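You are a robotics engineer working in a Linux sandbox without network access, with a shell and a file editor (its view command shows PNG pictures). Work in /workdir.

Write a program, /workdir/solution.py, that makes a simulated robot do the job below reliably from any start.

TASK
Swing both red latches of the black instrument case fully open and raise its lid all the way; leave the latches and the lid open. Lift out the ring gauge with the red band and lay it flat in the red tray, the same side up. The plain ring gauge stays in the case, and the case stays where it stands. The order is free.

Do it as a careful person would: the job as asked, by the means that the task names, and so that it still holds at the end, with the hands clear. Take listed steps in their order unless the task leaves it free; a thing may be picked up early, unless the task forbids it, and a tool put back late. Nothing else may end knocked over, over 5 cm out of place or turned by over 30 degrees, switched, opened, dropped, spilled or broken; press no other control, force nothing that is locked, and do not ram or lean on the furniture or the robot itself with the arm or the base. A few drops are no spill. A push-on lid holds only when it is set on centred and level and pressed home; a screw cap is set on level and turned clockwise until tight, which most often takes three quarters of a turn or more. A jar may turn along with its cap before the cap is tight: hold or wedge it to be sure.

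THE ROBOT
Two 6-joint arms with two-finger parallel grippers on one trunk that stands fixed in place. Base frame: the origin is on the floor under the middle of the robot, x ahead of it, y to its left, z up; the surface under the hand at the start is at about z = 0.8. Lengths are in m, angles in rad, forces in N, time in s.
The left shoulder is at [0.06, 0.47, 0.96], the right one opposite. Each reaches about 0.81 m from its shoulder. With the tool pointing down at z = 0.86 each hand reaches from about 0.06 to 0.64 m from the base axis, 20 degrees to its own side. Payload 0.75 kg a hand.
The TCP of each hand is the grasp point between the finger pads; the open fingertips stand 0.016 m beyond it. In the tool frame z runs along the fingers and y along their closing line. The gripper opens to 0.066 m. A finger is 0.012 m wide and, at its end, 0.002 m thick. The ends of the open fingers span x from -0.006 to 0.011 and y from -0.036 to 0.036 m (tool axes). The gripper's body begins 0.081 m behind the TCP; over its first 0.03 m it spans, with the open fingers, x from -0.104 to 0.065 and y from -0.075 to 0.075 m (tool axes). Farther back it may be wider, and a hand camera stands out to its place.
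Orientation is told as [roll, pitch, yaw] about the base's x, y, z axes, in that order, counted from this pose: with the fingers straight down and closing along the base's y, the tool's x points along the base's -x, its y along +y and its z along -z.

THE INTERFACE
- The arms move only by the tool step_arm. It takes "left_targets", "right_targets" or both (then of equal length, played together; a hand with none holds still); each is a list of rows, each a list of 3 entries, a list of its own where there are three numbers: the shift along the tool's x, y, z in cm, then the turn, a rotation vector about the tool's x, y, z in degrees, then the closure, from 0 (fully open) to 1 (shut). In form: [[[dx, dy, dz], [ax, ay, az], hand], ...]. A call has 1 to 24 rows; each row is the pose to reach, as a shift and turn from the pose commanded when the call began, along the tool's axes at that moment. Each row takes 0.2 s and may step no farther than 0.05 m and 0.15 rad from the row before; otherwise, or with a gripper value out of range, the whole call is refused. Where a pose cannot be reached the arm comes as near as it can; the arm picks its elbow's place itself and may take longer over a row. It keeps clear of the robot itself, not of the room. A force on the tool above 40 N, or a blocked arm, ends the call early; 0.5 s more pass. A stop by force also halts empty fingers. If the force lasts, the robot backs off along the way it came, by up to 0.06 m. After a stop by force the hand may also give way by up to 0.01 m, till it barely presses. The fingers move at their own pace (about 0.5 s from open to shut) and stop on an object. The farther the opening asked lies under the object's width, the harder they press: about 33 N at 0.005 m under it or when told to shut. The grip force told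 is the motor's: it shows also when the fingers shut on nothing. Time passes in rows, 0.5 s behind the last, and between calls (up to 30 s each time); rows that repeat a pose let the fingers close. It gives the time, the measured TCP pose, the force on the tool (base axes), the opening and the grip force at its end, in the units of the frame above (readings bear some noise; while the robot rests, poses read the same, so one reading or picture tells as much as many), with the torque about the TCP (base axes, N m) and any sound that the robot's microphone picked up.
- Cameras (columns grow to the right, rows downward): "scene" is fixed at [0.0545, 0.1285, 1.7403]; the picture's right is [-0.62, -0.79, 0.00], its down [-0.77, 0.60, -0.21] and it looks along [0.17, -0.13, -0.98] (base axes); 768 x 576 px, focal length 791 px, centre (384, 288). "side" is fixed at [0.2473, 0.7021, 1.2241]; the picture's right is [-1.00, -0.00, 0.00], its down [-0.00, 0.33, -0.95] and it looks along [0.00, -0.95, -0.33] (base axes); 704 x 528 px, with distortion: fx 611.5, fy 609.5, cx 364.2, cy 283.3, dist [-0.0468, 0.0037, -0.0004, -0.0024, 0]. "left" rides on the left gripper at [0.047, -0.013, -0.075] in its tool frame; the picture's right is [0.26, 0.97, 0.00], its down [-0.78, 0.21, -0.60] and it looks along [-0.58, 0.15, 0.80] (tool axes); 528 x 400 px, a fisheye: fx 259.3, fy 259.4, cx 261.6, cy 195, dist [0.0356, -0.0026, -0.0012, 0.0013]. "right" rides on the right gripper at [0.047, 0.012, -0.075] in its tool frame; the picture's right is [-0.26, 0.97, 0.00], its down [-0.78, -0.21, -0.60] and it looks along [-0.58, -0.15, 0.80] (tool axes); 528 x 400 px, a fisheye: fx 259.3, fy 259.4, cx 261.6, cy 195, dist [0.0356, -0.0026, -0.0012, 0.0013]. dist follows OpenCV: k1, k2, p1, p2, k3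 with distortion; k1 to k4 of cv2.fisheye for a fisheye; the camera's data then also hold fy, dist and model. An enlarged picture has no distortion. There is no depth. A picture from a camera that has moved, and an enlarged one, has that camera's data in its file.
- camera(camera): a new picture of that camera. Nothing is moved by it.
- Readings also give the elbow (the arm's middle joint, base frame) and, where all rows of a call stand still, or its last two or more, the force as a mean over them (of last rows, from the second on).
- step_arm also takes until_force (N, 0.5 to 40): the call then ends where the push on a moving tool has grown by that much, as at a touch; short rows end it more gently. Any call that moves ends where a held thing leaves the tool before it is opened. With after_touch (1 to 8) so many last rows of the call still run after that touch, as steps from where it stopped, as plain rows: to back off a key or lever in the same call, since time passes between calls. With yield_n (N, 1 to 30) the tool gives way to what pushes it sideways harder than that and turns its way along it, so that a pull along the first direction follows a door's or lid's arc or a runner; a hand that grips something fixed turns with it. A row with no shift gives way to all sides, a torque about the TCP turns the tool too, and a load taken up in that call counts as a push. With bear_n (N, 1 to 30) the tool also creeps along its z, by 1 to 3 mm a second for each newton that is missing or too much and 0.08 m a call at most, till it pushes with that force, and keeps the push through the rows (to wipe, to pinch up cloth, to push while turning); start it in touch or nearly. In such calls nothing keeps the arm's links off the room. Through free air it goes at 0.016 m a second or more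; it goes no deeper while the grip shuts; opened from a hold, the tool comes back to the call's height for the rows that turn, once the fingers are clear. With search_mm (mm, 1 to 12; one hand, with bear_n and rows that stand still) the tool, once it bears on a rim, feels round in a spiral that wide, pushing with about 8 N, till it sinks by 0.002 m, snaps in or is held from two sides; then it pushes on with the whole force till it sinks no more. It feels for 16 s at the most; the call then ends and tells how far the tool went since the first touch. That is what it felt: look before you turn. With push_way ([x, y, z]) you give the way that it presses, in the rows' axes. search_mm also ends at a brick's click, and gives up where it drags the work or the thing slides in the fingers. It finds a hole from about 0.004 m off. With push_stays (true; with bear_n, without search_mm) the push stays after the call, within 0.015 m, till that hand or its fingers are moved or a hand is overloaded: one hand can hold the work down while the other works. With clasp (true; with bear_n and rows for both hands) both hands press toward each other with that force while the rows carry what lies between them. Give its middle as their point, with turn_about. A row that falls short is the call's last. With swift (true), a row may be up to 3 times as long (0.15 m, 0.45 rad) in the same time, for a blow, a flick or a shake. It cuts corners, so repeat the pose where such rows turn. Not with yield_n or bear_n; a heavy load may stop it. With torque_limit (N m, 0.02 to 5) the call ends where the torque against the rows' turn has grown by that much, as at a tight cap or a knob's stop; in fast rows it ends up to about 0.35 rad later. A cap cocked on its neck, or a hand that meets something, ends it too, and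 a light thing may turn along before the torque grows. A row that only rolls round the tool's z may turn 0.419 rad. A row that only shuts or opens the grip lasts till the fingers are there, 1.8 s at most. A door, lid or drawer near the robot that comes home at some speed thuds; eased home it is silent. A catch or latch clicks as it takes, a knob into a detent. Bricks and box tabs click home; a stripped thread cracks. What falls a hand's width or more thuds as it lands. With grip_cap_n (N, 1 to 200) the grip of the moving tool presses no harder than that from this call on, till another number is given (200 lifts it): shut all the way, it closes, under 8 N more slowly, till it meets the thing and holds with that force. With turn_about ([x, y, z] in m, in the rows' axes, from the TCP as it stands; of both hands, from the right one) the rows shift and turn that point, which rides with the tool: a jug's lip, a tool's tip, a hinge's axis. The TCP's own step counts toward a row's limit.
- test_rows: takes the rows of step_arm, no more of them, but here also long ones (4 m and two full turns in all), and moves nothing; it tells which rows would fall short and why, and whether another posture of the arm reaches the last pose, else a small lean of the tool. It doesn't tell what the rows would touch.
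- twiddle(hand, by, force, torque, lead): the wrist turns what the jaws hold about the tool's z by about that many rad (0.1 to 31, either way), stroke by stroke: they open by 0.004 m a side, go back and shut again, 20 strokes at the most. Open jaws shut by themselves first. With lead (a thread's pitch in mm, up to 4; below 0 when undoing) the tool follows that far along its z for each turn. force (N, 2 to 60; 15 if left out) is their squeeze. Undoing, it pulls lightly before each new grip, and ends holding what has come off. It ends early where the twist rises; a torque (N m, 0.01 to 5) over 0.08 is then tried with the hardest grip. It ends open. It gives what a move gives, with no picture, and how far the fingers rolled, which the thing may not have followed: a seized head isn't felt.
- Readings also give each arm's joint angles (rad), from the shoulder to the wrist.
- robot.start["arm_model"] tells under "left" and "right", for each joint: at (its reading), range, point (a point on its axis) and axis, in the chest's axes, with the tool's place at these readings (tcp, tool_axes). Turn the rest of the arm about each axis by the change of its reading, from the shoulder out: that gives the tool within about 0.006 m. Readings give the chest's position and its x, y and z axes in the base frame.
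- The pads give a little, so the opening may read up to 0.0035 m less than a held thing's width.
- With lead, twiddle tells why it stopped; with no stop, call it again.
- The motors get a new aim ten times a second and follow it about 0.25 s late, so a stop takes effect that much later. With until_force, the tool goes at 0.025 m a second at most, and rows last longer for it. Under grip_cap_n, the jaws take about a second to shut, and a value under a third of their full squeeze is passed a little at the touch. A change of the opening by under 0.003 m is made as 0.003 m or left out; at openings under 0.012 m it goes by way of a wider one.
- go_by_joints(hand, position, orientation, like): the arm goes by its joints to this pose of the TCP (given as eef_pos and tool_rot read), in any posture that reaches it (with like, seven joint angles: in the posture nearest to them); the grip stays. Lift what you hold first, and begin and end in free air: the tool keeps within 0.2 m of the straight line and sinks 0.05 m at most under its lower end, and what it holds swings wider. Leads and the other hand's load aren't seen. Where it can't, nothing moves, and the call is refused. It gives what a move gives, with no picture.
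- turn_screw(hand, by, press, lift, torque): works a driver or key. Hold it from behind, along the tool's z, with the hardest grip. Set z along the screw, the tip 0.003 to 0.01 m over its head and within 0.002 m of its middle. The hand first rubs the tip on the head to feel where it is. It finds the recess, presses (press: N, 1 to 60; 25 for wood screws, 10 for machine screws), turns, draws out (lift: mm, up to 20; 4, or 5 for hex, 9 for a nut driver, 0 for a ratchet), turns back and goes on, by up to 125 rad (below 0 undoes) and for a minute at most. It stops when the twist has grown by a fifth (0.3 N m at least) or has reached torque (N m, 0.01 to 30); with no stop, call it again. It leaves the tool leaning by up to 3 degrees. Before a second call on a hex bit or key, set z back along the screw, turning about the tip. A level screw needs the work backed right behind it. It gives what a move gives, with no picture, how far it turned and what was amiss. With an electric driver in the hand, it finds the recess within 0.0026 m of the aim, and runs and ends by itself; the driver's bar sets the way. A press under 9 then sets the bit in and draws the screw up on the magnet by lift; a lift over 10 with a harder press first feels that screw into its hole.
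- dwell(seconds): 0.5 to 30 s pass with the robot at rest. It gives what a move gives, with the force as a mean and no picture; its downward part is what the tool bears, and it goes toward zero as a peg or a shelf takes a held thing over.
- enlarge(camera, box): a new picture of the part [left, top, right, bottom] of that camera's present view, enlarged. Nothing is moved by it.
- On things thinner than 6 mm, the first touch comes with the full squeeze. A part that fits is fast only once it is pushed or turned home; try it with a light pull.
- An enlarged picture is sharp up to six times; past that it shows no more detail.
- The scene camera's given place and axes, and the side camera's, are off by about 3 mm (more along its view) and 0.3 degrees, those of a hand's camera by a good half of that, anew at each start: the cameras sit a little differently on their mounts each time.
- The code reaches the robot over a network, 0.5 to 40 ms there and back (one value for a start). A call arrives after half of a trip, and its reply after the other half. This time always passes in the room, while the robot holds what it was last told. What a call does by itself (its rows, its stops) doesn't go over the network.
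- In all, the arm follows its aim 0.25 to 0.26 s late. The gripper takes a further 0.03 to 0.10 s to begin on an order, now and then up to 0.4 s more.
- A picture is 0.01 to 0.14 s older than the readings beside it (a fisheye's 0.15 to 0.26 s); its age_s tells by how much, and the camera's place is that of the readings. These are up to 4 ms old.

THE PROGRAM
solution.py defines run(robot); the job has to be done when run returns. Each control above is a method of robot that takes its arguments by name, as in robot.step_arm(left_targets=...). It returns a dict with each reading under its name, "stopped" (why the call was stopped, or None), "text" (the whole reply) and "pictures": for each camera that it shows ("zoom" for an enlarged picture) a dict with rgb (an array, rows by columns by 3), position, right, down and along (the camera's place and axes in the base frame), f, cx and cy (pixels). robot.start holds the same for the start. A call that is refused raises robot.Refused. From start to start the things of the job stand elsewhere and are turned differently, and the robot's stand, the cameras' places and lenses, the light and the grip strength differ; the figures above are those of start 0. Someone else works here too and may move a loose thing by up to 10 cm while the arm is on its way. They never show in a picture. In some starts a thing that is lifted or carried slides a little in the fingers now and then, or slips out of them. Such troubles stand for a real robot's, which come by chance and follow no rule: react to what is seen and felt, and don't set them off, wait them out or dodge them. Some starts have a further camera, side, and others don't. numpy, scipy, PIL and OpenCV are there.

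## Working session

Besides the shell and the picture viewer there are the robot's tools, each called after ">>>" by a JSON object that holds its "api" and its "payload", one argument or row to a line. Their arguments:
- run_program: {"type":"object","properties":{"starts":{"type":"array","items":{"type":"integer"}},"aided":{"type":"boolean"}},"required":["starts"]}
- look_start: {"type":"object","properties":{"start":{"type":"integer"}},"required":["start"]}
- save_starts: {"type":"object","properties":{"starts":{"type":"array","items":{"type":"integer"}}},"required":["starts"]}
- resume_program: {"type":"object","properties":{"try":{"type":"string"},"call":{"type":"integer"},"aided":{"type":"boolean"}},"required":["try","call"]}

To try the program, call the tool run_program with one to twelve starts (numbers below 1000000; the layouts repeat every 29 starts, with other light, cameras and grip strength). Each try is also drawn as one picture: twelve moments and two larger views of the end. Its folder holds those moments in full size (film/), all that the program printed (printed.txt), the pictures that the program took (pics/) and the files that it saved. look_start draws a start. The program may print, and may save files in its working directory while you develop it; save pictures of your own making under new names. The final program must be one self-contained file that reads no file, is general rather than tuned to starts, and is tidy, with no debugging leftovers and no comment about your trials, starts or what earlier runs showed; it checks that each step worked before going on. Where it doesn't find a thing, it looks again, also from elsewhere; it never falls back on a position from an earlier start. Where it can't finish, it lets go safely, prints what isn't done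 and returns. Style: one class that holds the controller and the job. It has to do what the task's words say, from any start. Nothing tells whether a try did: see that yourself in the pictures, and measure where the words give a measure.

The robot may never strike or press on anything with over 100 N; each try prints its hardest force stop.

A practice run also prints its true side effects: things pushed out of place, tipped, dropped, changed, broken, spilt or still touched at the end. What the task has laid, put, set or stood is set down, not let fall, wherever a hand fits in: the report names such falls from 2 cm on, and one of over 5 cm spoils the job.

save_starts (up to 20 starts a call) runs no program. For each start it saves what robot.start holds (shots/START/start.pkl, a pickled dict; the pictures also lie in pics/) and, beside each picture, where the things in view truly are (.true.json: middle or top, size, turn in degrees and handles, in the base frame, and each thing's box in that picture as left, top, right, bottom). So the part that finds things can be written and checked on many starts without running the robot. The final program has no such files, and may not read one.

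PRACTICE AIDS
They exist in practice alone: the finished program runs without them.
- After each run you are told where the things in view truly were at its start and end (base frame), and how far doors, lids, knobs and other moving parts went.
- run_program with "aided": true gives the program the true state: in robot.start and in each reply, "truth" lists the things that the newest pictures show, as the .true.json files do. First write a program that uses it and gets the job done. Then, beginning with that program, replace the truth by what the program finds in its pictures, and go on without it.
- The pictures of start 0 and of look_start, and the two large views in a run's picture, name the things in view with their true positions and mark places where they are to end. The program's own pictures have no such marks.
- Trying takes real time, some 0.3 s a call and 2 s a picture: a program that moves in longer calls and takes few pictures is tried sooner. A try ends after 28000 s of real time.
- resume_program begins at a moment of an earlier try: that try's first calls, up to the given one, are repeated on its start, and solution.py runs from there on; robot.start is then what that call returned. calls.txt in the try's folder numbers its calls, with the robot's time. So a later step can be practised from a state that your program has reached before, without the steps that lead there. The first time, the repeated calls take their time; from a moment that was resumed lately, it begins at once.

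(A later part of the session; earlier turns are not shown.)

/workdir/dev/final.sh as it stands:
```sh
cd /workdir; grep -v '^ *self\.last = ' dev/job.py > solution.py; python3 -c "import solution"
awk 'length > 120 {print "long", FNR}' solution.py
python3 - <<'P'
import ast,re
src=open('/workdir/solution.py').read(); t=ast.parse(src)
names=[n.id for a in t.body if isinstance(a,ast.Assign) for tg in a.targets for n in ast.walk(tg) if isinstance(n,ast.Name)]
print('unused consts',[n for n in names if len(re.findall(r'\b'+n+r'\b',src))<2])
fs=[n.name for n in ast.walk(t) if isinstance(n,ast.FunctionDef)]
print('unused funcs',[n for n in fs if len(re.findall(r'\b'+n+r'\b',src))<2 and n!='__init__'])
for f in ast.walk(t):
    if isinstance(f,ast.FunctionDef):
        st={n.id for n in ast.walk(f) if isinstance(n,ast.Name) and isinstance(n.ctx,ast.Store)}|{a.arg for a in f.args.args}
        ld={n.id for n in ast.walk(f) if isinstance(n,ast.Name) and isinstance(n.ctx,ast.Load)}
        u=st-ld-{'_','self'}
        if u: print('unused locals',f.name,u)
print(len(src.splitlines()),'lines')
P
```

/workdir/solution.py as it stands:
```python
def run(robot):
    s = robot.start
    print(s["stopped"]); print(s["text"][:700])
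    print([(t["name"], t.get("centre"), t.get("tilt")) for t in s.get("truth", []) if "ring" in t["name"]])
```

>>> {"api": "resume_program", "payload": {
  "try": "031_start82",
  "call": 120,
  "aided": true
}}

```text
start 82: the program ran to its end; ended at 179 s after 0 calls; force stops 0; side effects: red-banded ring gauge was let fall 4 cm into its place; picture: runs/033_start82/film.png
truly, at the start (base frame, m): left case latch middle [0.341, 0.114, 0.836], turned to 0.0 degrees (shut 0.0, open 80.0); right case latch middle [0.341, -0.07, 0.836], turned to 0.0 degrees (shut 0.0, open 80.0); instrument case lid middle [0.44, 0.022, 0.85], turned to -0.0 degrees (shut 0.0, open 100.0); scrap tray middle [0.401, -0.205, 0.812], turned -89.0 degrees; thread ring gauge middle [0.44, 0.072, 0.814], turned -88.0 degrees; instrument case middle [0.433, 0.022, 0.818], turned -90.0 degrees; projector lamp switch middle [0.535, -0.15, 0.86], turned to -0.0 degrees (shut 0.0, open 70.0); projector focus dial middle [0.535, -0.23, 0.86], turned to -0.0 degrees (shut 0.0, open 200.0); notching machine clamp lever middle [0.69, 0.335, 1.023], turned to 0.0 degrees (shut 0.0, open 70.0); plain impact blank middle [0.4, 0.455, 0.809], turned -86.0 degrees; notching machine wheel middle [0.71, 0.154, 0.923], turned to 0.0 degrees (shut 0.0, open 720.0)
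truly, at the end (base frame, m): left case latch middle [0.334, 0.117, 0.817], turned to 80.0 degrees (shut 0.0, open 80.0); right case latch middle [0.332, -0.067, 0.817], turned to 80.0 degrees (shut 0.0, open 80.0); instrument case lid middle [0.565, 0.022, 0.923], turned to 100.0 degrees (shut 0.0, open 100.0); red-banded ring gauge middle [0.44, -0.062, 0.814], turned -86.0 degrees; scrap tray middle [0.401, -0.205, 0.812], turned -89.0 degrees; projector lamp switch middle [0.535, -0.15, 0.86], turned to -0.0 degrees (shut 0.0, open 70.0); instrument case middle [0.439, 0.023, 0.818], turned -91.0 degrees; projector focus dial middle [0.535, -0.23, 0.86], turned to -0.0 degrees (shut 0.0, open 200.0); thread ring gauge middle [0.446, 0.073, 0.814], turned -88.0 degrees; right window bench top drawer middle [0.491, -0.327, 0.666], slid to 0.0 (shut 0.0, open 0.38); projector stage middle [0.7, -0.27, 0.938], slid to 0.0 (shut -0.01, open 0.01); plain impact blank middle [0.4, 0.455, 0.809], turned -86.0 degrees; test order middle [0.46, -0.45, 0.8], its own corners [[0.348, -0.387, 0.801], [0.363, -0.535, 0.8], [0.572, -0.513, 0.8], [0.557, -0.365, 0.8]], 100% lying open; middle window bench drawer middle [0.491, 0.2, 0.666], slid to 0.0 (shut 0.0, open 0.38); notched impact bar middle [0.4, 0.545, 0.809], turned -89.0 degrees; plain impact blank middle [0.44, 0.455, 0.809], turned -87.0 degrees
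truly, parts that move: left case latch turns from 0 (shut) to 80 (open) degrees: 0 at the start, 0 to 80 on the way, 80 at the end; right case latch turns from 0 (shut) to 80 (open) degrees: 0 at the start, 0 to 80 on the way, 80 at the end; instrument case lid turns from 0 (shut) to 100 (open) degrees: -0 at the start, -0 to 100 on the way, 100 at the end; projector lamp switch turns from 0 (shut) to 70 (open) degrees: -0 at the start, -0 to -0 on the way, -0 at the end; projector focus dial turns from 0 (shut) to 200 (open) degrees: -0 at the start, -0 to -0 on the way, -0 at the end; notching machine clamp lever turns from 0 (shut) to 70 (open) degrees: 0 at the start, 0 to 0 on the way, 0 at the end; notching machine wheel turns from 0 (shut) to 720 (open) degrees: 0 at the start, 0 to 0 on the way, 0 at the end; right window bench top drawer slides from 0 (shut) to 380 (open) mm: 0 at the start, 0 to 0 on the way, 0 at the end
stopped in row 6 (right hand): the held thing left the tool; the commanded pose is now the measured one
time: 179.4
left_eef_pos: [0.2078, 0.4278, 1.0988]
left_tool_rot: [0.007, -0.131, -0.368]
left_force: [1.7, 1.4, 2.6]
left_moment: [0.01, 0.27, -0.05]
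left_width: 0.0659
left_grip_force: 0.0
left_joint angles: [0.272, -0.754, 0.0, 2.063, 0.005, 1.702, -0.096]
left_elbow: [-0.0962, 0.5141, 1.219]
right_eef_pos: [0.4344, -0.0964, 0.8781]
right_tool_rot: [0.08, -0.574, 0.665]
right_force: [-1.1, -0.7, -0.3]
right_moment: [-0.02, -0.09, 0.04]
right_width: 0.0
right_grip_force: 25.6
right_joint angles: [0.777, 0.398, 0.0, 1.766, 0.049, 0.4, 0.047]
right_elbow: [0.182, -0.3501, 1.213]
right joints allow a turn about the tool's z of: [2.967, -3.142]
chest position: [-0.0002, -0.0, 0.9598]
chest axe
[('thread ring gauge', [0.446, 0.073, 0.814], 0)]
```

```bash
cd /workdir && sh dev/final.sh && cmp solution.py dev/old/final_v9.py && echo restored; for s in 031_start74 031_start78 031_start79 031_start84 028_start59; do echo $s; ls runs/$s/pics | grep -v json | sed 's/.png//' | tail -24 | tr '\n' ' '; echo; grep go_by runs/$s/calls.txt | tr '\n' ';'; echo; done
```

```text
unused consts []
unused funcs []
1201 lines
restored
031_start74
057_zoom 066_right 067_zoom 075_right 076_zoom 078_right 079_zoom 083_right 084_zoom 101_right 102_zoom 106_scene 109_right 110_zoom 118_right 119_zoom 122_scene 125_right 126_zoom 130_right 131_zoom 142_scene 143_right 152_scene 
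4 9.2 s go_by_joints;30 43.5 s go_by_joints;31 46.8 s go_by_joints;58 82.2 s go_by_joints;
031_start78
056_zoom 063_right 064_zoom 072_right 073_zoom 076_right 077_zoom 081_right 082_zoom 101_right 102_zoom 106_scene 109_right 110_zoom 119_right 120_zoom 123_scene 126_right 127_zoom 130_right 131_zoom 139_scene 140_right 149_scene 
4 9.7 s go_by_joints;30 44.8 s go_by_joints;31 48.1 s go_by_joints;56 82.4 s go_by_joints;
031_start79
078_zoom 082_left 083_zoom 086_left 087_zoom 105_left 106_zoom 113_left 114_zoom 122_left 123_zoom 127_scene 130_left 131_zoom 135_left 136_zoom 153_scene 156_right 157_zoom 160_right 161_zoom 173_scene 174_right 183_scene 
4 8.0 s go_by_joints;32 45.9 s go_by_joints;33 49.1 s go_by_joints;61 86.5 s go_by_joints;
031_start84
064_left 065_zoom 074_left 075_zoom 083_left 084_zoom 088_left 089_zoom 093_left 094_zoom 113_left 114_zoom 123_left 124_zoom 132_left 133_zoom 137_scene 140_left 141_zoom 148_right 149_zoom 161_scene 162_right 171_scene 
4 9.4 s go_by_joints;34 48.4 s go_by_joints;35 51.7 s go_by_joints;65 90.6 s go_by_joints;
028_start59
078_zoom 081_left 082_zoom 102_left 103_zoom 110_left 111_zoom 119_left 120_zoom 124_scene 127_left 128_zoom 131_left 132_zoom 151_scene 154_right 155_zoom 157_right 158_zoom 170_scene 171_right 180_scene 183_right 184_zoom 
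4 8.3 s go_by_joints;29 43.3 s go_by_joints;30 46.6 s go_by_joints;57 84.0 s go_by_joints;121 178.8 s go_by_joints;
```

>>> {"api": "run_program", "payload": {
  "starts": [86,87,88,89,90,91,92,93,94,95,96,97]
}}

```text
start 86: the program ran to its end; ended at 192 s after 136 calls; force stops 0; side effects: none; picture: runs/034_start86/film.png
truly, at the start (base frame, m): left case latch middle [0.291, 0.061, 0.836], turned to 0.0 degrees (shut 0.0, open 80.0); right case latch middle [0.291, -0.123, 0.836], turned to 0.0 degrees (shut 0.0, open 80.0); instrument case lid middle [0.39, -0.031, 0.85], turned to -0.0 degrees (shut 0.0, open 100.0); red-banded ring gauge middle [0.39, -0.081, 0.814], turned -88.0 degrees; scrap tray middle [0.412, -0.332, 0.812], turned 160.0 degrees; projector lamp switch middle [0.485, -0.2, 0.86], turned to -0.0 degrees (shut 0.0, open 70.0); instrument case middle [0.383, -0.031, 0.818], turned -90.0 degrees; projector focus dial middle [0.485, -0.28, 0.86], turned to -0.0 degrees (shut 0.0, open 200.0); notching machine wheel middle [0.66, 0.104, 0.923], turned to 0.0 degrees (shut 0.0, open 720.0); projector stage middle [0.65, -0.32, 0.938], slid to 0.0 (shut -0.01, open 0.01); notching machine clamp lever middle [0.64, 0.285, 1.023], turned to 0.0 degrees (shut 0.0, open 70.0); notching ram middle [0.693, 0.23, 1.163], slid to 0.0 (shut 0.0, open 0.12)
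truly, at the end (base frame, m): left case latch middle [0.289, 0.065, 0.817], turned to 80.0 degrees (shut 0.0, open 80.0); right case latch middle [0.29, -0.119, 0.817], turned to 80.0 degrees (shut 0.0, open 80.0); instrument case lid middle [0.52, -0.026, 0.923], turned to 99.5 degrees (shut 0.0, open 100.0); red-banded ring gauge middle [0.41, -0.335, 0.813], turned -115.0 degrees; scrap tray middle [0.411, -0.336, 0.812], turned 160.0 degrees; plain impact blank middle [0.35, 0.405, 0.809], turned -86.0 degrees; notched impact bar middle [0.35, 0.495, 0.809], turned -89.0 degrees; plain impact blank middle [0.39, 0.405, 0.809], turned -87.0 degrees; steel specimen tray middle [0.39, 0.45, 0.808], turned -90.0 degrees; notched impact bar middle [0.39, 0.495, 0.809], turned -92.0 degrees; plain impact blank middle [0.43, 0.405, 0.809], turned -88.0 degrees; notched impact bar middle [0.43, 0.495, 0.809], turned -94.0 degrees; test order middle [0.41, -0.5, 0.8], its own corners [[0.298, -0.437, 0.801], [0.313, -0.585, 0.8], [0.522, -0.563, 0.8], [0.507, -0.415, 0.8]], 100% lying open; projector focus dial middle [0.485, -0.28, 0.86], turned to -0.0 degrees (shut 0.0, open 200.0); cooling bath power switch middle [0.505, 0.56, 0.865], turned to -0.0 degrees (shut 0.0, open 70.0); projector lamp switch middle [0.485, -0.2, 0.86], turned to -0.0 degrees (shut 0.0, open 70.0)
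truly, parts that move: left case latch turns from 0 (shut) to 80 (open) degrees: 0 at the start, 0 to 80 on the way, 80 at the end; right case latch turns from 0 (shut) to 80 (open) degrees: 0 at the start, 0 to 80 on the way, 80 at the end; instrument case lid turns from 0 (shut) to 100 (open) degrees: -0 at the start, -0 to 99.5 on the way, 99.5 at the end; projector lamp switch turns from 0 (shut) to 70 (open) degrees: -0 at the start, -0 to -0 on the way, -0 at the end; projector focus dial turns from 0 (shut) to 200 (open) degrees: -0 at the start, -0 to -0 on the way, -0 at the end; notching machine wheel turns from 0 (shut) to 720 (open) degrees: 0 at the start, 0 to 0 on the way, 0 at the end; projector stage slides from -10 (shut) to 10 (open) mm: 0 at the start, 0 to 0 on the way, 0 at the end; notching machine clamp lever turns from 0 (shut) to 70 (open) degrees: 0 at the start, 0 to 0 on the way, 0 at the end
The job is done.

start 87: the program ran to its end; ended at 201 s after 139 calls; force stops 0; side effects: none; picture: runs/034_start87/film.png
truly, at the start (base frame, m): left case latch middle [0.291, 0.204, 0.836], turned to 0.0 degrees (shut 0.0, open 80.0); right case latch middle [0.291, 0.02, 0.836], turned to 0.0 degrees (shut 0.0, open 80.0); instrument case lid middle [0.39, 0.112, 0.85], turned to -0.0 degrees (shut 0.0, open 100.0); scrap tray middle [0.379, -0.199, 0.812], turned -120.0 degrees; notching machine clamp lever middle [0.64, 0.285, 1.023], turned to 0.0 degrees (shut 0.0, open 70.0); plain impact blank middle [0.35, 0.405, 0.809], turned -86.0 degrees; plain impact blank middle [0.39, 0.405, 0.809], turned -87.0 degrees; plain impact blank middle [0.43, 0.405, 0.809], turned -88.0 degrees; instrument case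 middle [0.383, 0.112, 0.818], turned -90.0 degrees; notching clamp jaw middle [0.649, 0.23, 0.978], slid to 0.0 (shut 0.0, open 0.013); steel specimen tray middle [0.39, 0.45, 0.808], turned -90.0 degrees; test order middle [0.41, -0.5, 0.8], its own corners [[0.298, -0.437, 0.801], [0.313, -0.585, 0.8], [0.522, -0.563, 0.8], [0.507, -0.415, 0.8]], 100% lying open; notching ram middle [0.693, 0.23, 1.163], slid to 0.0 (shut 0.0, open 0.12); notched impact bar middle [0.35, 0.495, 0.809], turned -89.0 degrees; notched impact bar middle [0.39, 0.495, 0.809], turned -92.0 degrees; projector focus dial middle [0.485, -0.28, 0.86], turned to -0.0 degrees (shut 0.0, open 200.0)
truly, at the end (base frame, m): left case latch middle [0.281, 0.204, 0.817], turned to 80.0 degrees (shut 0.0, open 80.0); right case latch middle [0.282, 0.02, 0.817], turned to 80.0 degrees (shut 0.0, open 80.0); instrument case lid middle [0.513, 0.113, 0.923], turned to 100.0 degrees (shut 0.0, open 100.0); red-banded ring gauge middle [0.374, -0.204, 0.813], turned -102.0 degrees; scrap tray middle [0.378, -0.199, 0.812], turned -120.0 degrees; plain impact blank middle [0.35, 0.405, 0.809], turned -86.0 degrees; notched impact bar middle [0.35, 0.495, 0.809], turned -89.0 degrees; plain impact blank middle [0.39, 0.405, 0.809], turned -87.0 degrees; steel specimen tray middle [0.39, 0.45, 0.808], turned -90.0 degrees; notched impact bar middle [0.39, 0.495, 0.809], turned -92.0 degrees; plain impact blank middle [0.43, 0.405, 0.809], turned -88.0 degrees; test order middle [0.41, -0.5, 0.8], its own corners [[0.298, -0.437, 0.801], [0.313, -0.585, 0.8], [0.522, -0.563, 0.8], [0.507, -0.415, 0.8]], 100% lying open; notched impact bar middle [0.43, 0.495, 0.809], turned -94.0 degrees; projector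 focus dial middle [0.485, -0.28, 0.86], turned to -0.0 degrees (shut 0.0, open 200.0); cooling bath power switch middle [0.505, 0.56, 0.865], turned to -0.0 degrees (shut 0.0, open 70.0); projector lamp switch middle [0.485, -0.2, 0.86], turned to -0.0 degrees (shut 0.0, open 70.0)
truly, parts that move: left case latch turns from 0 (shut) to 80 (open) degrees: 0 at the start, 0 to 80 on the way, 80 at the end; right case latch turns from 0 (shut) to 80 (open) degrees: 0 at the start, 0 to 80 on the way, 80 at the end; instrument case lid turns from 0 (shut) to 100 (open) degrees: -0 at the start, -0 to 100 on the way, 100 at the end; notching machine clamp lever turns from 0 (shut) to 70 (open) degrees: 0 at the start, 0 to 0 on the way, 0 at the end; notching clamp jaw slides from 0 (shut) to 13 (open) mm: 0 at the start, 0 to 0 on the way, 0 at the end; notching ram slides from 0 (shut) to 120 (open) mm: 0 at the start, 0 to 0 on the way, 0 at the end; projector focus dial turns from 0 (shut) to 200 (open) degrees: -0 at the start, -0 to -0 on the way, -0 at the end; projector stage wheel turns from -360 (shut) to 360 (open) degrees: 0 at the start, 0 to 0 on the way, 0 at the end
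The job is done.

start 88: the program ran to its end; ended at 35 s after 15 calls; force stops 0; side effects: extenso case lid was not taken as far as it goes; picture: runs/034_start88/film.png
truly, at the start (base frame, m): left case latch middle [0.391, 0.209, 0.836], turned to 0.0 degrees (shut 0.0, open 80.0); right case latch middle [0.391, 0.025, 0.836], turned to 0.0 degrees (shut 0.0, open 80.0); instrument case lid middle [0.49, 0.117, 0.85], turned to -0.0 degrees (shut 0.0, open 100.0); red-banded ring gauge middle [0.49, 0.067, 0.814], turned -88.0 degrees; scrap tray middle [0.412, -0.207, 0.812], turned 92.0 degrees; instrument case middle [0.483, 0.117, 0.818], turned -90.0 degrees; plain impact blank middle [0.45, 0.405, 0.809], turned -86.0 degrees; projector lamp switch middle [0.585, -0.2, 0.86], turned to -0.0 degrees (shut 0.0, open 70.0); plain impact blank middle [0.49, 0.405, 0.809], turned -87.0 degrees; plain impact blank middle [0.53, 0.405, 0.809], turned -88.0 degrees
truly, at the end (base frame, m): left case latch middle [0.391, 0.209, 0.836], turned to 0.0 degrees (shut 0.0, open 80.0); right case latch middle [0.391, 0.025, 0.836], turned to 0.0 degrees (shut 0.0, open 80.0); instrument case lid middle [0.49, 0.117, 0.85], turned to -0.0 degrees (shut 0.0, open 100.0); red-banded ring gauge middle [0.49, 0.067, 0.814], turned -88.0 degrees; scrap tray middle [0.412, -0.207, 0.812], turned 92.0 degrees; plain impact blank middle [0.45, 0.405, 0.809], turned -86.0 degrees; notched impact bar middle [0.45, 0.495, 0.809], turned -89.0 degrees; plain impact blank middle [0.49, 0.405, 0.809], turned -87.0 degrees; steel specimen tray middle [0.49, 0.45, 0.808], turned -90.0 degrees; notched impact bar middle [0.49, 0.495, 0.809],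 turned -92.0 degrees; test order middle [0.51, -0.5, 0.8], its own corners [[0.398, -0.437, 0.801], [0.413, -0.585, 0.8], [0.622, -0.563, 0.8], [0.607, -0.415, 0.8]], 100% lying open; plain impact blank middle [0.53, 0.405, 0.809], turned -88.0 degrees; notched impact bar middle [0.53, 0.495, 0.809], turned -94.0 degrees
truly, parts that move: left case latch turns from 0 (shut) to 80 (open) degrees: 0 at the start, 0 to 0 on the way, 0 at the end; right case latch turns from 0 (shut) to 80 (open) degrees: 0 at the start, 0 to 0 on the way, 0 at the end; instrument case lid turns from 0 (shut) to 100 (open) degrees: -0 at the start, -0 to -0 on the way, -0 at the end; projector lamp switch turns from 0 (shut) to 70 (open) degrees: -0 at the start, -0 to -0 on the way, -0 at the end; projector focus dial turns from 0 (shut) to 200 (open) degrees: -0 at the start, -0 to -0 on the way, -0 at the end
Stopped: the case was not found
Not done: the left latch, the right latch, the lid, the ring gauge

start 89: the program ran to its end; ended at 274 s after 184 calls; force stops 0; side effects: none; picture: runs/034_start89/film.png
truly, at the start (base frame, m): left case latch middle [0.341, 0.207, 0.836], turned to 0.0 degrees (shut 0.0, open 80.0); right case latch middle [0.341, 0.023, 0.836], turned to 0.0 degrees (shut 0.0, open 80.0); instrument case lid middle [0.44, 0.115, 0.85], turned to -0.0 degrees (shut 0.0, open 100.0); scrap tray middle [0.447, -0.165, 0.812], turned -34.0 degrees; thread ring gauge middle [0.44, 0.165, 0.814], turned -88.0 degrees; instrument case middle [0.433, 0.115, 0.818], turned -90.0 degrees; test order middle [0.46, -0.45, 0.8], its own corners [[0.348, -0.387, 0.801], [0.363, -0.535, 0.8], [0.572, -0.513, 0.8], [0.557, -0.365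, 0.8]], 100% lying open; plain impact blank middle [0.4, 0.455, 0.809], turned -86.0 degrees; plain impact blank middle [0.44, 0.455, 0.809], turned -87.0 degrees; notching machine clamp lever middle [0.69, 0.335, 1.023], turned to 0.0 degrees (shut 0.0, open 70.0); projector stage wheel middle [0.64, -0.469, 0.871], turned to 0.0 degrees (shut -360.0, open 360.0); projector focus dial middle [0.535, -0.23, 0.86], turned to -0.0 degrees (shut 0.0, open 200.0)
truly, at the end (base frame, m): left case latch middle [0.34, 0.215, 0.817], turned to 80.0 degrees (shut 0.0, open 80.0); right case latch middle [0.335, 0.031, 0.817], turned to 80.0 degrees (shut 0.0, open 80.0); instrument case lid middle [0.57, 0.117, 0.923], turned to 100.0 degrees (shut 0.0, open 100.0); red-banded ring gauge middle [0.445, -0.168, 0.813], turned -130.0 degrees; scrap tray middle [0.447, -0.165, 0.812], turned -34.0 degrees; plain impact blank middle [0.4, 0.455, 0.809], turned -86.0 degrees; notched impact bar middle [0.4, 0.545, 0.809], turned -89.0 degrees; plain impact blank middle [0.44, 0.455, 0.809], turned -87.0 degrees; steel specimen tray middle [0.44, 0.5, 0.808], turned -90.0 degrees; test order middle [0.46, -0.45, 0.8], its own corners [[0.348, -0.387, 0.801], [0.363, -0.535, 0.8], [0.572, -0.513, 0.8], [0.557, -0.365, 0.8]], 100% lying open; notched impact bar middle [0.44, 0.545, 0.809], turned -92.0 degrees; plain impact blank middle [0.48, 0.455, 0.809], turned -88.0 degrees; notched impact bar middle [0.48, 0.545, 0.809], turned -94.0 degrees; projector focus dial middle [0.535, -0.23, 0.86], turned to -0.0 degrees (shut 0.0, open 200.0); thread ring gauge middle [0.451, 0.17, 0.814], turned -90.0 degrees
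truly, parts that move: left case latch turns from 0 (shut) to 80 (open) degrees: 0 at the start, 0 to 80 on the way, 80 at the end; right case latch turns from 0 (shut) to 80 (open) degrees: 0 at the start, 0 to 80 on the way, 80 at the end; instrument case lid turns from 0 (shut) to 100 (open) degrees: -0 at the start, -0 to 100 on the way, 100 at the end; notching machine clamp lever turns from 0 (shut) to 70 (open) degrees: 0 at the start, 0 to 0 on the way, 0 at the end; projector stage wheel turns from -360 (shut) to 360 (open) degrees: 0 at the start, 0 to 0 on the way, 0 at the end; projector focus dial turns from 0 (shut) to 200 (open) degrees: -0 at the start, -0 to -0 on the way, -0 at the end; projector lamp switch turns from 0 (shut) to 70 (open) degrees: -0 at the start, -0 to -0 on the way, -0 at the end; projector stage slides from -10 (shut) to 10 (open) mm: 0 at the start, 0 to 0 on the way, 0 at the end
The job is done.

start 90: the program ran to its end; ended at 182 s after 125 calls; force stops 0; side effects: none; picture: runs/034_start90/film.png
truly, at the start (base frame, m): left case latch middle [0.341, 0.057, 0.836], turned to 0.0 degrees (shut 0.0, open 80.0); right case latch middle [0.341, -0.127, 0.836], turned to 0.0 degrees (shut 0.0, open 80.0); instrument case lid middle [0.44, -0.035, 0.85], turned to -0.0 degrees (shut 0.0, open 100.0); red-banded ring gauge middle [0.44, -0.085, 0.814], turned -88.0 degrees; scrap tray middle [0.458, -0.276, 0.812], turned 87.0 degrees; projector lamp switch middle [0.535, -0.2, 0.86], turned to -0.0 degrees (shut 0.0, open 70.0); instrument case middle [0.433, -0.035, 0.818], turned -90.0 degrees; projector focus dial middle [0.535, -0.28, 0.86], turned to -0.0 degrees (shut 0.0, open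 200.0)
truly, at the end (base frame, m): left case latch middle [0.333, 0.051, 0.817], turned to 80.0 degrees (shut 0.0, open 80.0); right case latch middle [0.335, -0.133, 0.817], turned to 80.0 degrees (shut 0.0, open 80.0); instrument case lid middle [0.565, -0.038, 0.923], turned to 100.0 degrees (shut 0.0, open 100.0); red-banded ring gauge middle [0.455, -0.277, 0.813], turned -106.0 degrees; scrap tray middle [0.458, -0.276, 0.812], turned 87.0 degrees; plain impact blank middle [0.4, 0.405, 0.809], turned -86.0 degrees; notched impact bar middle [0.4, 0.495, 0.809], turned -89.0 degrees; plain impact blank middle [0.44, 0.405, 0.809], turned -87.0 degrees; steel specimen tray middle [0.44, 0.45, 0.808], turned -90.0 degrees; notched impact bar middle [0.44, 0.495, 0.809], turned -92.0 degrees; plain impact blank middle [0.48, 0.405, 0.809], turned -88.0 degrees; notched impact bar middle [0.48, 0.495, 0.809], turned -94.0 degrees; test order middle [0.46, -0.5, 0.8], its own corners [[0.348, -0.437, 0.801], [0.363, -0.585, 0.8], [0.572, -0.563, 0.8], [0.557, -0.415, 0.8]], 100% lying open; projector focus dial middle [0.535, -0.28, 0.86], turned to -0.0 degrees (shut 0.0, open 200.0); cooling bath power switch middle [0.555, 0.56, 0.865], turned to -0.0 degrees (shut 0.0, open 70.0)
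truly, parts that move: left case latch turns from 0 (shut) to 80 (open) degrees: 0 at the start, 0 to 80 on the way, 80 at the end; right case latch turns from 0 (shut) to 80 (open) degrees: 0 at the start, 0 to 80 on the way, 80 at the end; instrument case lid turns from 0 (shut) to 100 (open) degrees: -0 at the start, -0 to 100 on the way, 100 at the end; projector lamp switch turns from 0 (shut) to 70 (open) degrees: -0 at the start, -0 to -0 on the way, -0 at the end; projector focus dial turns from 0 (shut) to 200 (open) degrees: -0 at the start, -0 to -0 on the way, -0 at the end; cooling bath power switch turns from 0 (shut) to 70 (open) degrees: -0 at the start, -0 to -0 on the way, -0 at the end; middle window bench drawer slides from 0 (shut) to 380 (open) mm: 0 at the start, 0 to 0 on the way, 0 at the end; notching clamp jaw slides from 0 (shut) to 13 (open) mm: 0 at the start, 0 to 0 on the way, 0 at the end
The job is done.

start 91: the program ran to its end; ended at 219 s after 151 calls; force stops 0; side effects: none; picture: runs/034_start91/film.png
truly, at the start (base frame, m): left case latch middle [0.341, 0.261, 0.836], turned to 0.0 degrees (shut 0.0, open 80.0); right case latch middle [0.341, 0.077, 0.836], turned to 0.0 degrees (shut 0.0, open 80.0); instrument case lid middle [0.44, 0.169, 0.85], turned to -0.0 degrees (shut 0.0, open 100.0); scrap tray middle [0.423, -0.182, 0.812], turned 168.0 degrees; plain impact blank middle [0.4, 0.405, 0.809], turned -86.0 degrees; instrument case middle [0.433, 0.169, 0.818], turned -90.0 degrees; plain impact blank middle [0.44, 0.405, 0.809], turned -87.0 degrees; plain impact blank middle [0.48, 0.405, 0.809], turned -88.0 degrees; steel specimen tray middle [0.44, 0.45, 0.808], turned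 -90.0 degrees; notching machine clamp lever middle [0.69, 0.285, 1.023], turned to 0.0 degrees (shut 0.0, open 70.0); test order middle [0.46, -0.5, 0.8], its own corners [[0.348, -0.437, 0.801], [0.363, -0.585, 0.8], [0.572, -0.563, 0.8], [0.557, -0.415, 0.8]], 100% lying open; notched impact bar middle [0.4, 0.495, 0.809], turned -89.0 degrees; notched impact bar middle [0.44, 0.495, 0.809], turned -92.0 degrees; notched impact bar middle [0.48, 0.495, 0.809], turned -94.0 degrees; projector focus dial middle [0.535, -0.28, 0.86], turned to -0.0 degrees (shut 0.0, open 200.0); notching ram middle [0.743, 0.23, 1.163], slid to 0.0 (shut 0.0, open 0.12)
truly, at the end (base frame, m): left case latch middle [0.335, 0.266, 0.817], turned to 80.0 degrees (shut 0.0, open 80.0); right case latch middle [0.33, 0.082, 0.817], turned to 80.0 degrees (shut 0.0, open 80.0); instrument case lid middle [0.564, 0.168, 0.923], turned to 100.0 degrees (shut 0.0, open 100.0); red-banded ring gauge middle [0.422, -0.183, 0.813], turned -115.0 degrees; scrap tray middle [0.422, -0.183, 0.812], turned 168.0 degrees; plain impact blank middle [0.4, 0.405, 0.809], turned -86.0 degrees; notched impact bar middle [0.4, 0.495, 0.809], turned -89.0 degrees; plain impact blank middle [0.44, 0.405, 0.809], turned -87.0 degrees; steel specimen tray middle [0.44, 0.45, 0.808], turned -90.0 degrees; notched impact bar middle [0.44, 0.495, 0.809], turned -92.0 degrees; test order middle [0.46, -0.5, 0.8], its own corners [[0.348, -0.437, 0.801], [0.363, -0.585, 0.8], [0.572, -0.563, 0.8], [0.557, -0.415, 0.8]], 100% lying open; plain impact blank middle [0.48, 0.405, 0.809], turned -88.0 degrees; notched impact bar middle [0.48, 0.495, 0.809], turned -94.0 degrees; projector focus dial middle [0.535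, -0.28, 0.86], turned to -0.0 degrees (shut 0.0, open 200.0); thread ring gauge middle [0.446, 0.221, 0.814], turned -90.0 degrees; instrument case middle [0.438, 0.171, 0.818], turned -92.0 degrees
truly, parts that move: left case latch turns from 0 (shut) to 80 (open) degrees: 0 at the start, 0 to 80 on the way, 80 at the end; right case latch turns from 0 (shut) to 80 (open) degrees: 0 at the start, 0 to 80 on the way, 80 at the end; instrument case lid turns from 0 (shut) to 100 (open) degrees: -0 at the start, -0 to 100 on the way, 100 at the end; notching machine clamp lever turns from 0 (shut) to 70 (open) degrees: 0 at the start, 0 to 0 on the way, 0 at the end; projector focus dial turns from 0 (shut) to 200 (open) degrees: -0 at the start, -0 to -0 on the way, -0 at the end; notching ram slides from 0 (shut) to 120 (open) mm: 0 at the start, 0 to 0 on the way, 0 at the end; projector stage wheel turns from -360 (shut) to 360 (open) degrees: 0 at the start, 0 to 0 on the way, 0 at the end; projector lamp switch turns from 0 (shut) to 70 (open) degrees: -0 at the start, -0 to -0 on the way, -0 at the end
The job is done.

start 92: the program ran to its end; ended at 183 s after 128 calls; force stops 0; side effects: none; picture: runs/034_start92/film.png
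truly, at the start (base frame, m): left case latch middle [0.304, 0.062, 0.836], turned to 0.0 degrees (shut 0.0, open 80.0); right case latch middle [0.304, -0.122, 0.836], turned to 0.0 degrees (shut 0.0, open 80.0); instrument case lid middle [0.403, -0.03, 0.85], turned to -0.0 degrees (shut 0.0, open 100.0); scrap tray middle [0.439, -0.357, 0.812], turned -179.0 degrees; thread ring gauge middle [0.403, 0.02, 0.814], turned -88.0 degrees; instrument case middle [0.396, -0.03, 0.818], turned -90.0 degrees; projector lamp switch middle [0.535, -0.25, 0.86], turned to -0.0 degrees (shut 0.0, open 70.0); projector focus dial middle [0.535, -0.33, 0.86], turned to -0.0 degrees (shut 0.0, open 200.0)
truly, at the end (base frame, m): left case latch middle [0.297, 0.062, 0.817], turned to 80.0 degrees (shut 0.0, open 80.0); right case latch middle [0.297, -0.122, 0.817], turned to 80.0 degrees (shut 0.0, open 80.0); instrument case lid middle [0.528, -0.03, 0.923], turned to 99.9 degrees (shut 0.0, open 100.0); red-banded ring gauge middle [0.437, -0.357, 0.813], turned -120.0 degrees; scrap tray middle [0.439, -0.357, 0.812], turned -179.0 degrees; notched impact bar middle [0.4, 0.445, 0.809], turned -89.0 degrees; plain impact blank middle [0.4, 0.355, 0.809], turned -86.0 degrees; notched impact bar middle [0.44, 0.445, 0.809], turned -92.0 degrees; steel specimen tray middle [0.44, 0.4, 0.808], turned -90.0 degrees; plain impact blank middle [0.44, 0.355, 0.809], turned -87.0 degrees; notched impact bar middle [0.48, 0.445, 0.809], turned -94.0 degrees; plain impact blank middle [0.48, 0.355, 0.809], turned -88.0 degrees; projector focus dial middle [0.535, -0.33, 0.86], turned to -0.0 degrees (shut 0.0, open 200.0); test order middle [0.46, -0.55, 0.8], its own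 corners [[0.348, -0.487, 0.801], [0.363, -0.635, 0.8], [0.572, -0.613, 0.8], [0.557, -0.465, 0.8]], 100% lying open; projector lamp switch middle [0.535, -0.25, 0.86], turned to -0.0 degrees (shut 0.0, open 70.0)
truly, parts that move: left case latch turns from 0 (shut) to 80 (open) degrees: 0 at the start, 0 to 80 on the way, 80 at the end; right case latch turns from 0 (shut) to 80 (open) degrees: 0 at the start, 0 to 80 on the way, 80 at the end; instrument case lid turns from 0 (shut) to 100 (open) degrees: -0 at the start, -0 to 99.9 on the way, 99.9 at the end; projector lamp switch turns from 0 (shut) to 70 (open) degrees: -0 at the start, -0 to -0 on the way, -0 at the end; projector focus dial turns from 0 (shut) to 200 (open) degrees: -0 at the start, -0 to -0 on the way, -0 at the end; middle window bench drawer slides from 0 (shut) to 380 (open) mm: 0 at the start, 0 to 0 on the way, 0 at the end; cooling bath power switch turns from 0 (shut) to 70 (open) degrees: -0 at the start, -0 to -0 on the way, -0 at the end; right window bench top drawer slides from 0 (shut) to 380 (open) mm: 0 at the start, 0 to 0 on the way, 0 at the end
The job is done.

start 93: the program ran to its end; ended at 234 s after 162 calls; force stops 0; side effects: none; picture: runs/034_start93/film.png
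truly, at the start (base frame, m): left case latch middle [0.296, 0.112, 0.836], turned to 0.0 degrees (shut 0.0, open 80.0); right case latch middle [0.296, -0.072, 0.836], turned to 0.0 degrees (shut 0.0, open 80.0); instrument case lid middle [0.395, 0.02, 0.85], turned to -0.0 degrees (shut 0.0, open 100.0); red-banded ring gauge middle [0.395, -0.03, 0.814], turned -88.0 degrees; scrap tray middle [0.421, -0.313, 0.812], turned 56.0 degrees; instrument case middle [0.388, 0.02, 0.818], turned -90.0 degrees; projector lamp switch middle [0.535, -0.2, 0.86], turned to -0.0 degrees (shut 0.0, open 70.0); projector focus dial middle [0.535, -0.28, 0.86], turned to -0.0 degrees (shut 0.0, open 200.0)
truly, at the end (base frame, m): left case latch middle [0.288, 0.117, 0.817], turned to 80.0 degrees (shut 0.0, open 80.0); right case latch middle [0.286, -0.067, 0.817], turned to 80.0 degrees (shut 0.0, open 80.0); instrument case lid middle [0.519, 0.023, 0.923], turned to 100.0 degrees (shut 0.0, open 100.0); red-banded ring gauge middle [0.421, -0.313, 0.813], turned -148.0 degrees; scrap tray middle [0.421, -0.313, 0.812], turned 56.0 degrees; plain impact blank middle [0.4, 0.405, 0.809], turned -86.0 degrees; notched impact bar middle [0.4, 0.495, 0.809], turned -89.0 degrees; plain impact blank middle [0.44, 0.405, 0.809], turned -87.0 degrees; steel specimen tray middle [0.44, 0.45, 0.808], turned -90.0 degrees; notched impact bar middle [0.44, 0.495, 0.809], turned -92.0 degrees; test order middle [0.46, -0.5, 0.8], its own corners [[0.348, -0.437, 0.801], [0.363, -0.585, 0.8], [0.572, -0.563, 0.8], [0.557, -0.415, 0.8]], 100% lying open; plain impact blank middle [0.48, 0.405, 0.809], turned -88.0 degrees; notched impact bar middle [0.48, 0.495, 0.809], turned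 -94.0 degrees; projector focus dial middle [0.535, -0.28, 0.86], turned to -0.0 degrees (shut 0.0, open 200.0); cooling bath power switch middle [0.555, 0.56, 0.865], turned to -0.0 degrees (shut 0.0, open 70.0)
truly, parts that move: left case latch turns from 0 (shut) to 80 (open) degrees: 0 at the start, 0 to 80 on the way, 80 at the end; right case latch turns from 0 (shut) to 80 (open) degrees: 0 at the start, 0 to 80 on the way, 80 at the end; instrument case lid turns from 0 (shut) to 100 (open) degrees: -0 at the start, -0 to 100 on the way, 100 at the end; projector lamp switch turns from 0 (shut) to 70 (open) degrees: -0 at the start, -0 to -0 on the way, -0 at the end; projector focus dial turns from 0 (shut) to 200 (open) degrees: -0 at the start, -0 to -0 on the way, -0 at the end; cooling bath power switch turns from 0 (shut) to 70 (open) degrees: -0 at the start, -0 to -0 on the way, -0 at the end; right window bench top drawer slides from 0 (shut) to 380 (open) mm: 0 at the start, 0 to 0 on the way, 0 at the end; middle window bench drawer slides from 0 (shut) to 380 (open) mm: 0 at the start, 0 to 0 on the way, 0 at the end
The job is done.

start 94: the program ran to its end; ended at 188 s after 132 calls; force stops 0; side effects: none; picture: runs/034_start94/film.png
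truly, at the start (base frame, m): left case latch middle [0.341, 0.079, 0.836], turned to 0.0 degrees (shut 0.0, open 80.0); right case latch middle [0.341, -0.105, 0.836], turned to 0.0 degrees (shut 0.0, open 80.0); instrument case lid middle [0.44, -0.013, 0.85], turned to -0.0 degrees (shut 0.0, open 100.0); red-banded ring gauge middle [0.44, -0.063, 0.814], turned -88.0 degrees; scrap tray middle [0.389, -0.281, 0.812], turned -11.0 degrees; projector lamp switch middle [0.535, -0.2, 0.86], turned to -0.0 degrees (shut 0.0, open 70.0); projector focus dial middle [0.535, -0.28, 0.86], turned to -0.0 degrees (shut 0.0, open 200.0); instrument case middle [0.433, -0.013, 0.818], turned -90.0 degrees
truly, at the end (base frame, m): left case latch middle [0.333, 0.077, 0.817], turned to 80.0 degrees (shut 0.0, open 80.0); right case latch middle [0.335, -0.107, 0.817], turned to 80.0 degrees (shut 0.0, open 80.0); instrument case lid middle [0.565, -0.013, 0.923], turned to 100.0 degrees (shut 0.0, open 100.0); red-banded ring gauge middle [0.379, -0.279, 0.813], turned -104.0 degrees; scrap tray middle [0.387, -0.282, 0.812], turned -11.0 degrees; plain impact blank middle [0.4, 0.405, 0.809], turned -86.0 degrees; notched impact bar middle [0.4, 0.495, 0.809], turned -89.0 degrees; plain impact blank middle [0.44, 0.405, 0.809], turned -87.0 degrees; steel specimen tray middle [0.44, 0.45, 0.808], turned -90.0 degrees; notched impact bar middle [0.44, 0.495, 0.809], turned -92.0 degrees; plain impact blank middle [0.48, 0.405, 0.809], turned -88.0 degrees; notched impact bar middle [0.48, 0.495, 0.809], turned -94.0 degrees; test order middle [0.46, -0.5, 0.8], its own corners [[0.348, -0.437, 0.801], [0.363, -0.585, 0.8], [0.572, -0.563, 0.8], [0.557, -0.415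, 0.8]], 100% lying open; projector focus dial middle [0.535, -0.28, 0.86], turned to -0.0 degrees (shut 0.0, open 200.0); cooling bath power switch middle [0.555, 0.56, 0.865], turned to -0.0 degrees (shut 0.0, open 70.0)
truly, parts that move: left case latch turns from 0 (shut) to 80 (open) degrees: 0 at the start, 0 to 80 on the way, 80 at the end; right case latch turns from 0 (shut) to 80 (open) degrees: 0 at the start, 0 to 80 on the way, 80 at the end; instrument case lid turns from 0 (shut) to 100 (open) degrees: -0 at the start, -0 to 100 on the way, 100 at the end; projector lamp switch turns from 0 (shut) to 70 (open) degrees: -0 at the start, -0 to -0 on the way, -0 at the end; projector focus dial turns from 0 (shut) to 200 (open) degrees: -0 at the start, -0 to -0 on the way, -0 at the end; cooling bath power switch turns from 0 (shut) to 70 (open) degrees: -0 at the start, -0 to -0 on the way, -0 at the end; middle window bench drawer slides from 0 (shut) to 380 (open) mm: 0 at the start, 0 to 0 on the way, 0 at the end; notching clamp jaw slides from 0 (shut) to 13 (open) mm: 0 at the start, 0 to 0 on the way, 0 at the end
The job is done.

start 95: the program ran to its end; ended at 218 s after 157 calls; force stops 0; side effects: none; picture: runs/034_start95/film.png
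truly, at the start (base frame, m): left case latch middle [0.391, 0.307, 0.836], turned to 0.0 degrees (shut 0.0, open 80.0); right case latch middle [0.391, 0.123, 0.836], turned to 0.0 degrees (shut 0.0, open 80.0); instrument case lid middle [0.49, 0.215, 0.85], turned to -0.0 degrees (shut 0.0, open 100.0); red-banded ring gauge middle [0.49, 0.165, 0.814], turned -88.0 degrees; scrap tray middle [0.456, -0.002, 0.812], turned -71.0 degrees; plain impact blank middle [0.45, 0.405, 0.809], turned -86.0 degrees; plain impact blank middle [0.49, 0.405, 0.809], turned -87.0 degrees; instrument case middle [0.483, 0.215, 0.818], turned -90.0 degrees; steel specimen tray middle [0.49, 0.45, 0.808], turned -90.0 degrees; notched impact bar middle [0.45, 0.495, 0.809], turned -89.0 degrees; plain impact blank middle [0.53, 0.405, 0.809], turned -88.0 degrees; notched impact bar middle [0.49, 0.495, 0.809], turned -92.0 degrees; notched impact bar middle [0.53, 0.495, 0.809], turned -94.0 degrees; notching machine clamp lever middle [0.74, 0.285, 1.023], turned to 0.0 degrees (shut 0.0, open 70.0); test order middle [0.51, -0.5, 0.8], its own corners [[0.398, -0.437, 0.801], [0.413, -0.585, 0.8], [0.622, -0.563, 0.8], [0.607, -0.415, 0.8]], 100% lying open; cooling bath power switch middle [0.605, 0.56, 0.865], turned to -0.0 degrees (shut 0.0, open 70.0)
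truly, at the end (base frame, m): left case latch middle [0.386, 0.31, 0.817], turned to 80.0 degrees (shut 0.0, open 80.0); right case latch middle [0.384, 0.126, 0.817], turned to 80.0 degrees (shut 0.0, open 80.0); instrument case lid middle [0.617, 0.215, 0.923], turned to 100.0 degrees (shut 0.0, open 100.0); red-banded ring gauge middle [0.455, 0.001, 0.813], turned -101.0 degrees; scrap tray middle [0.455, -0.001, 0.812], turned -72.0 degrees; plain impact blank middle [0.45, 0.405, 0.809], turned -86.0 degrees; notched impact bar middle [0.45, 0.495, 0.809], turned -89.0 degrees; plain impact blank middle [0.49, 0.405, 0.809], turned -87.0 degrees; steel specimen tray middle [0.49, 0.45, 0.808], turned -90.0 degrees; notched impact bar middle [0.49, 0.495, 0.809], turned -92.0 degrees; test order middle [0.51, -0.5, 0.8], its own corners [[0.398, -0.437, 0.801], [0.413, -0.585, 0.8], [0.622, -0.563, 0.8], [0.607, -0.415, 0.8]], 100% lying open; plain impact blank middle [0.53, 0.405, 0.809], turned -88.0 degrees; thread ring gauge middle [0.497, 0.267, 0.814], turned -89.0 degrees; notched impact bar middle [0.53, 0.495, 0.809], turned -94.0 degrees; instrument case middle [0.49, 0.217, 0.818], turned -91.0 degrees
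truly, parts that move: left case latch turns from 0 (shut) to 80 (open) degrees: 0 at the start, 0 to 80 on the way, 80 at the end; right case latch turns from 0 (shut) to 80 (open) degrees: 0 at the start, 0 to 80 on the way, 80 at the end; instrument case lid turns from 0 (shut) to 100 (open) degrees: -0 at the start, -0 to 100 on the way, 100 at the end; notching machine clamp lever turns from 0 (shut) to 70 (open) degrees: 0 at the start, 0 to 0 on the way, 0 at the end; cooling bath power switch turns from 0 (shut) to 70 (open) degrees: -0 at the start, -0 to -0 on the way, -0 at the end; projector lamp switch turns from 0 (shut) to 70 (open) degrees: -0 at the start, -0 to -0 on the way, -0 at the end; projector focus dial turns from 0 (shut) to 200 (open) degrees: -0 at the start, -0 to -0 on the way, -0 at the end; middle window bench drawer slides from 0 (shut) to 380 (open) mm: 0 at the start, 0 to 0 on the way, 0 at the end
The job is done.

start 96: the program ran to its end; ended at 202 s after 139 calls; force stops 0; side effects: none; picture: runs/034_start96/film.png
truly, at the start (base frame, m): left case latch middle [0.341, 0.104, 0.836], turned to 0.0 degrees (shut 0.0, open 80.0); right case latch middle [0.341, -0.08, 0.836], turned to 0.0 degrees (shut 0.0, open 80.0); instrument case lid middle [0.44, 0.012, 0.85], turned to -0.0 degrees (shut 0.0, open 100.0); scrap tray middle [0.504, -0.205, 0.812], turned -19.0 degrees; plain impact blank middle [0.4, 0.205, 0.809], turned -86.0 degrees; instrument case middle [0.433, 0.012, 0.818], turned -90.0 degrees; plain impact blank middle [0.44, 0.205, 0.809], turned -87.0 degrees; plain impact blank middle [0.48, 0.205, 0.809], turned -88.0 degrees; steel specimen tray middle [0.44, 0.25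, 0.808], turned -90.0 degrees; notched impact bar middle [0.4, 0.295, 0.809], turned -89.0 degrees; notched impact bar middle [0.44, 0.295, 0.809], turned -92.0 degrees; notching machine clamp lever middle [0.69, 0.085, 1.023], turned to 0.0 degrees (shut 0.0, open 70.0); notched impact bar middle [0.48, 0.295, 0.809], turned -94.0 degrees; notching clamp jaw middle [0.699, 0.03, 0.978], slid to 0.0 (shut 0.0, open 0.013)
truly, at the end (base frame, m): left case latch middle [0.337, 0.112, 0.817], turned to 80.0 degrees (shut 0.0, open 80.0); right case latch middle [0.33, -0.072, 0.817], turned to 80.0 degrees (shut 0.0, open 80.0); instrument case lid middle [0.565, 0.011, 0.923], turned to 100.0 degrees (shut 0.0, open 100.0); red-banded ring gauge middle [0.498, -0.206, 0.813], turned -107.0 degrees; scrap tray middle [0.503, -0.207, 0.812], turned -20.0 degrees; notched impact bar middle [0.4, 0.295, 0.809], turned -89.0 degrees; notched impact bar middle [0.44, 0.295, 0.809], turned -92.0 degrees; specimen tongs middle [0.445, 0.544, 0.815], turned -90.0 degrees; projector lamp switch middle [0.535, -0.4, 0.86], turned to -0.0 degrees (shut 0.0, open 70.0); projector focus dial middle [0.535, -0.48, 0.86], turned to -0.0 degrees (shut 0.0, open 200.0); plain impact blank middle [0.4, 0.205, 0.809], turned -86.0 degrees; steel specimen tray middle [0.44, 0.25, 0.808], turned -90.0 degrees; cooling bath temperature dial middle [0.555, 0.45, 0.865], turned to -0.0 degrees (shut 0.0, open 120.0); notched impact bar middle [0.48, 0.295, 0.809], turned -94.0 degrees; cooling bath power switch middle [0.555, 0.36, 0.865], turned to -0.0 degrees (shut 0.0, open 70.0); plain impact blank middle [0.44, 0.205, 0.809], turned -87.0 degrees
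truly, parts that move: left case latch turns from 0 (shut) to 80 (open) degrees: 0 at the start, 0 to 80 on the way, 80 at the end; right case latch turns from 0 (shut) to 80 (open) degrees: 0 at the start, 0 to 80 on the way, 80 at the end; instrument case lid turns from 0 (shut) to 100 (open) degrees: -0 at the start, -0 to 100 on the way, 100 at the end; notching machine clamp lever turns from 0 (shut) to 70 (open) degrees: 0 at the start, 0 to 0 on the way, 0 at the end; notching clamp jaw slides from 0 (shut) to 13 (open) mm: 0 at the start, 0 to 0 on the way, 0 at the end; cooling bath temperature dial turns from 0 (shut) to 120 (open) degrees: -0 at the start, -0 to -0 on the way, -0 at the end; cooling bath power switch turns from 0 (shut) to 70 (open) degrees: -0 at the start, -0 to -0 on the way, -0 at the end; projector lamp switch turns from 0 (shut) to 70 (open) degrees: -0 at the start, -0 to -0 on the way, -0 at the end
The job is done.

start 97: the program ran to its end; ended at 224 s after 156 calls; force stops 0; side effects: none; picture: runs/034_start97/film.png
truly, at the start (base frame, m): left case latch middle [0.362, 0.162, 0.836], turned to 0.0 degrees (shut 0.0, open 80.0); right case latch middle [0.362, -0.022, 0.836], turned to 0.0 degrees (shut 0.0, open 80.0); instrument case lid middle [0.461, 0.07, 0.85], turned to -0.0 degrees (shut 0.0, open 100.0); scrap tray middle [0.357, -0.268, 0.812], turned -16.0 degrees; projector lamp switch middle [0.485, -0.15, 0.86], turned to -0.0 degrees (shut 0.0, open 70.0); projector focus dial middle [0.485, -0.23, 0.86], turned to -0.0 degrees (shut 0.0, open 200.0); instrument case middle [0.454, 0.07, 0.818], turned -90.0 degrees; notching machine clamp lever middle [0.64, 0.335, 1.023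], turned to 0.0 degrees (shut 0.0, open 70.0); notching ram middle [0.693, 0.28, 1.163], slid to 0.0 (shut 0.0, open 0.12); notching machine wheel middle [0.66, 0.154, 0.923], turned to 0.0 degrees (shut 0.0, open 720.0); plain impact blank middle [0.35, 0.455, 0.809], turned -86.0 degrees; plain impact blank middle [0.39, 0.455, 0.809], turned -87.0 degrees; plain impact blank middle [0.43, 0.455, 0.809], turned -88.0 degrees
truly, at the end (base frame, m): left case latch middle [0.338, 0.143, 0.817], turned to 80.0 degrees (shut 0.0, open 80.0); right case latch middle [0.352, -0.041, 0.817], turned to 80.0 degrees (shut 0.0, open 80.0); instrument case lid middle [0.576, 0.069, 0.923], turned to 100.0 degrees (shut 0.0, open 100.0); red-banded ring gauge middle [0.352, -0.27, 0.813], turned -113.0 degrees; scrap tray middle [0.356, -0.268, 0.812], turned -16.0 degrees; plain impact blank middle [0.35, 0.455, 0.809], turned -86.0 degrees; plain impact blank middle [0.39, 0.455, 0.809], turned -87.0 degrees; notched impact bar middle [0.35, 0.545, 0.809], turned -89.0 degrees; steel specimen tray middle [0.39, 0.5, 0.808], turned -90.0 degrees; test order middle [0.41, -0.45, 0.8], its own corners [[0.298, -0.387, 0.801], [0.313, -0.535, 0.8], [0.522, -0.513, 0.8], [0.507, -0.365, 0.8]], 100% lying open; notched impact bar middle [0.39, 0.545, 0.809], turned -92.0 degrees; plain impact blank middle [0.43, 0.455, 0.809], turned -88.0 degrees; notched impact bar middle [0.43, 0.545, 0.809], turned -94.0 degrees; projector focus dial middle [0.485, -0.23, 0.86], turned to -0.0 degrees (shut 0.0, open 200.0); notching machine clamp lever middle [0.64, 0.335, 1.023], turned to 0.0 degrees (shut 0.0, open 70.0); projector stage wheel middle [0.59, -0.469, 0.871], turned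 to 0.0 degrees (shut -360.0, open 360.0)
truly, parts that move: left case latch turns from 0 (shut) to 80 (open) degrees: 0 at the start, 0 to 80 on the way, 80 at the end; right case latch turns from 0 (shut) to 80 (open) degrees: 0 at the start, 0 to 80 on the way, 80 at the end; instrument case lid turns from 0 (shut) to 100 (open) degrees: -0 at the start, -0 to 100 on the way, 100 at the end; projector lamp switch turns from 0 (shut) to 70 (open) degrees: -0 at the start, -0 to -0 on the way, -0 at the end; projector focus dial turns from 0 (shut) to 200 (open) degrees: -0 at the start, -0 to -0 on the way, -0 at the end; notching machine clamp lever turns from 0 (shut) to 70 (open) degrees: 0 at the start, 0 to 0 on the way, 0 at the end; notching ram slides from 0 (shut) to 120 (open) mm: 0 at the start, 0 to 0 on the way, 0 at the end; notching machine wheel turns from 0 (shut) to 720 (open) degrees: 0 at the start, 0 to 0 on the way, 0 at the end
The job is done.
```

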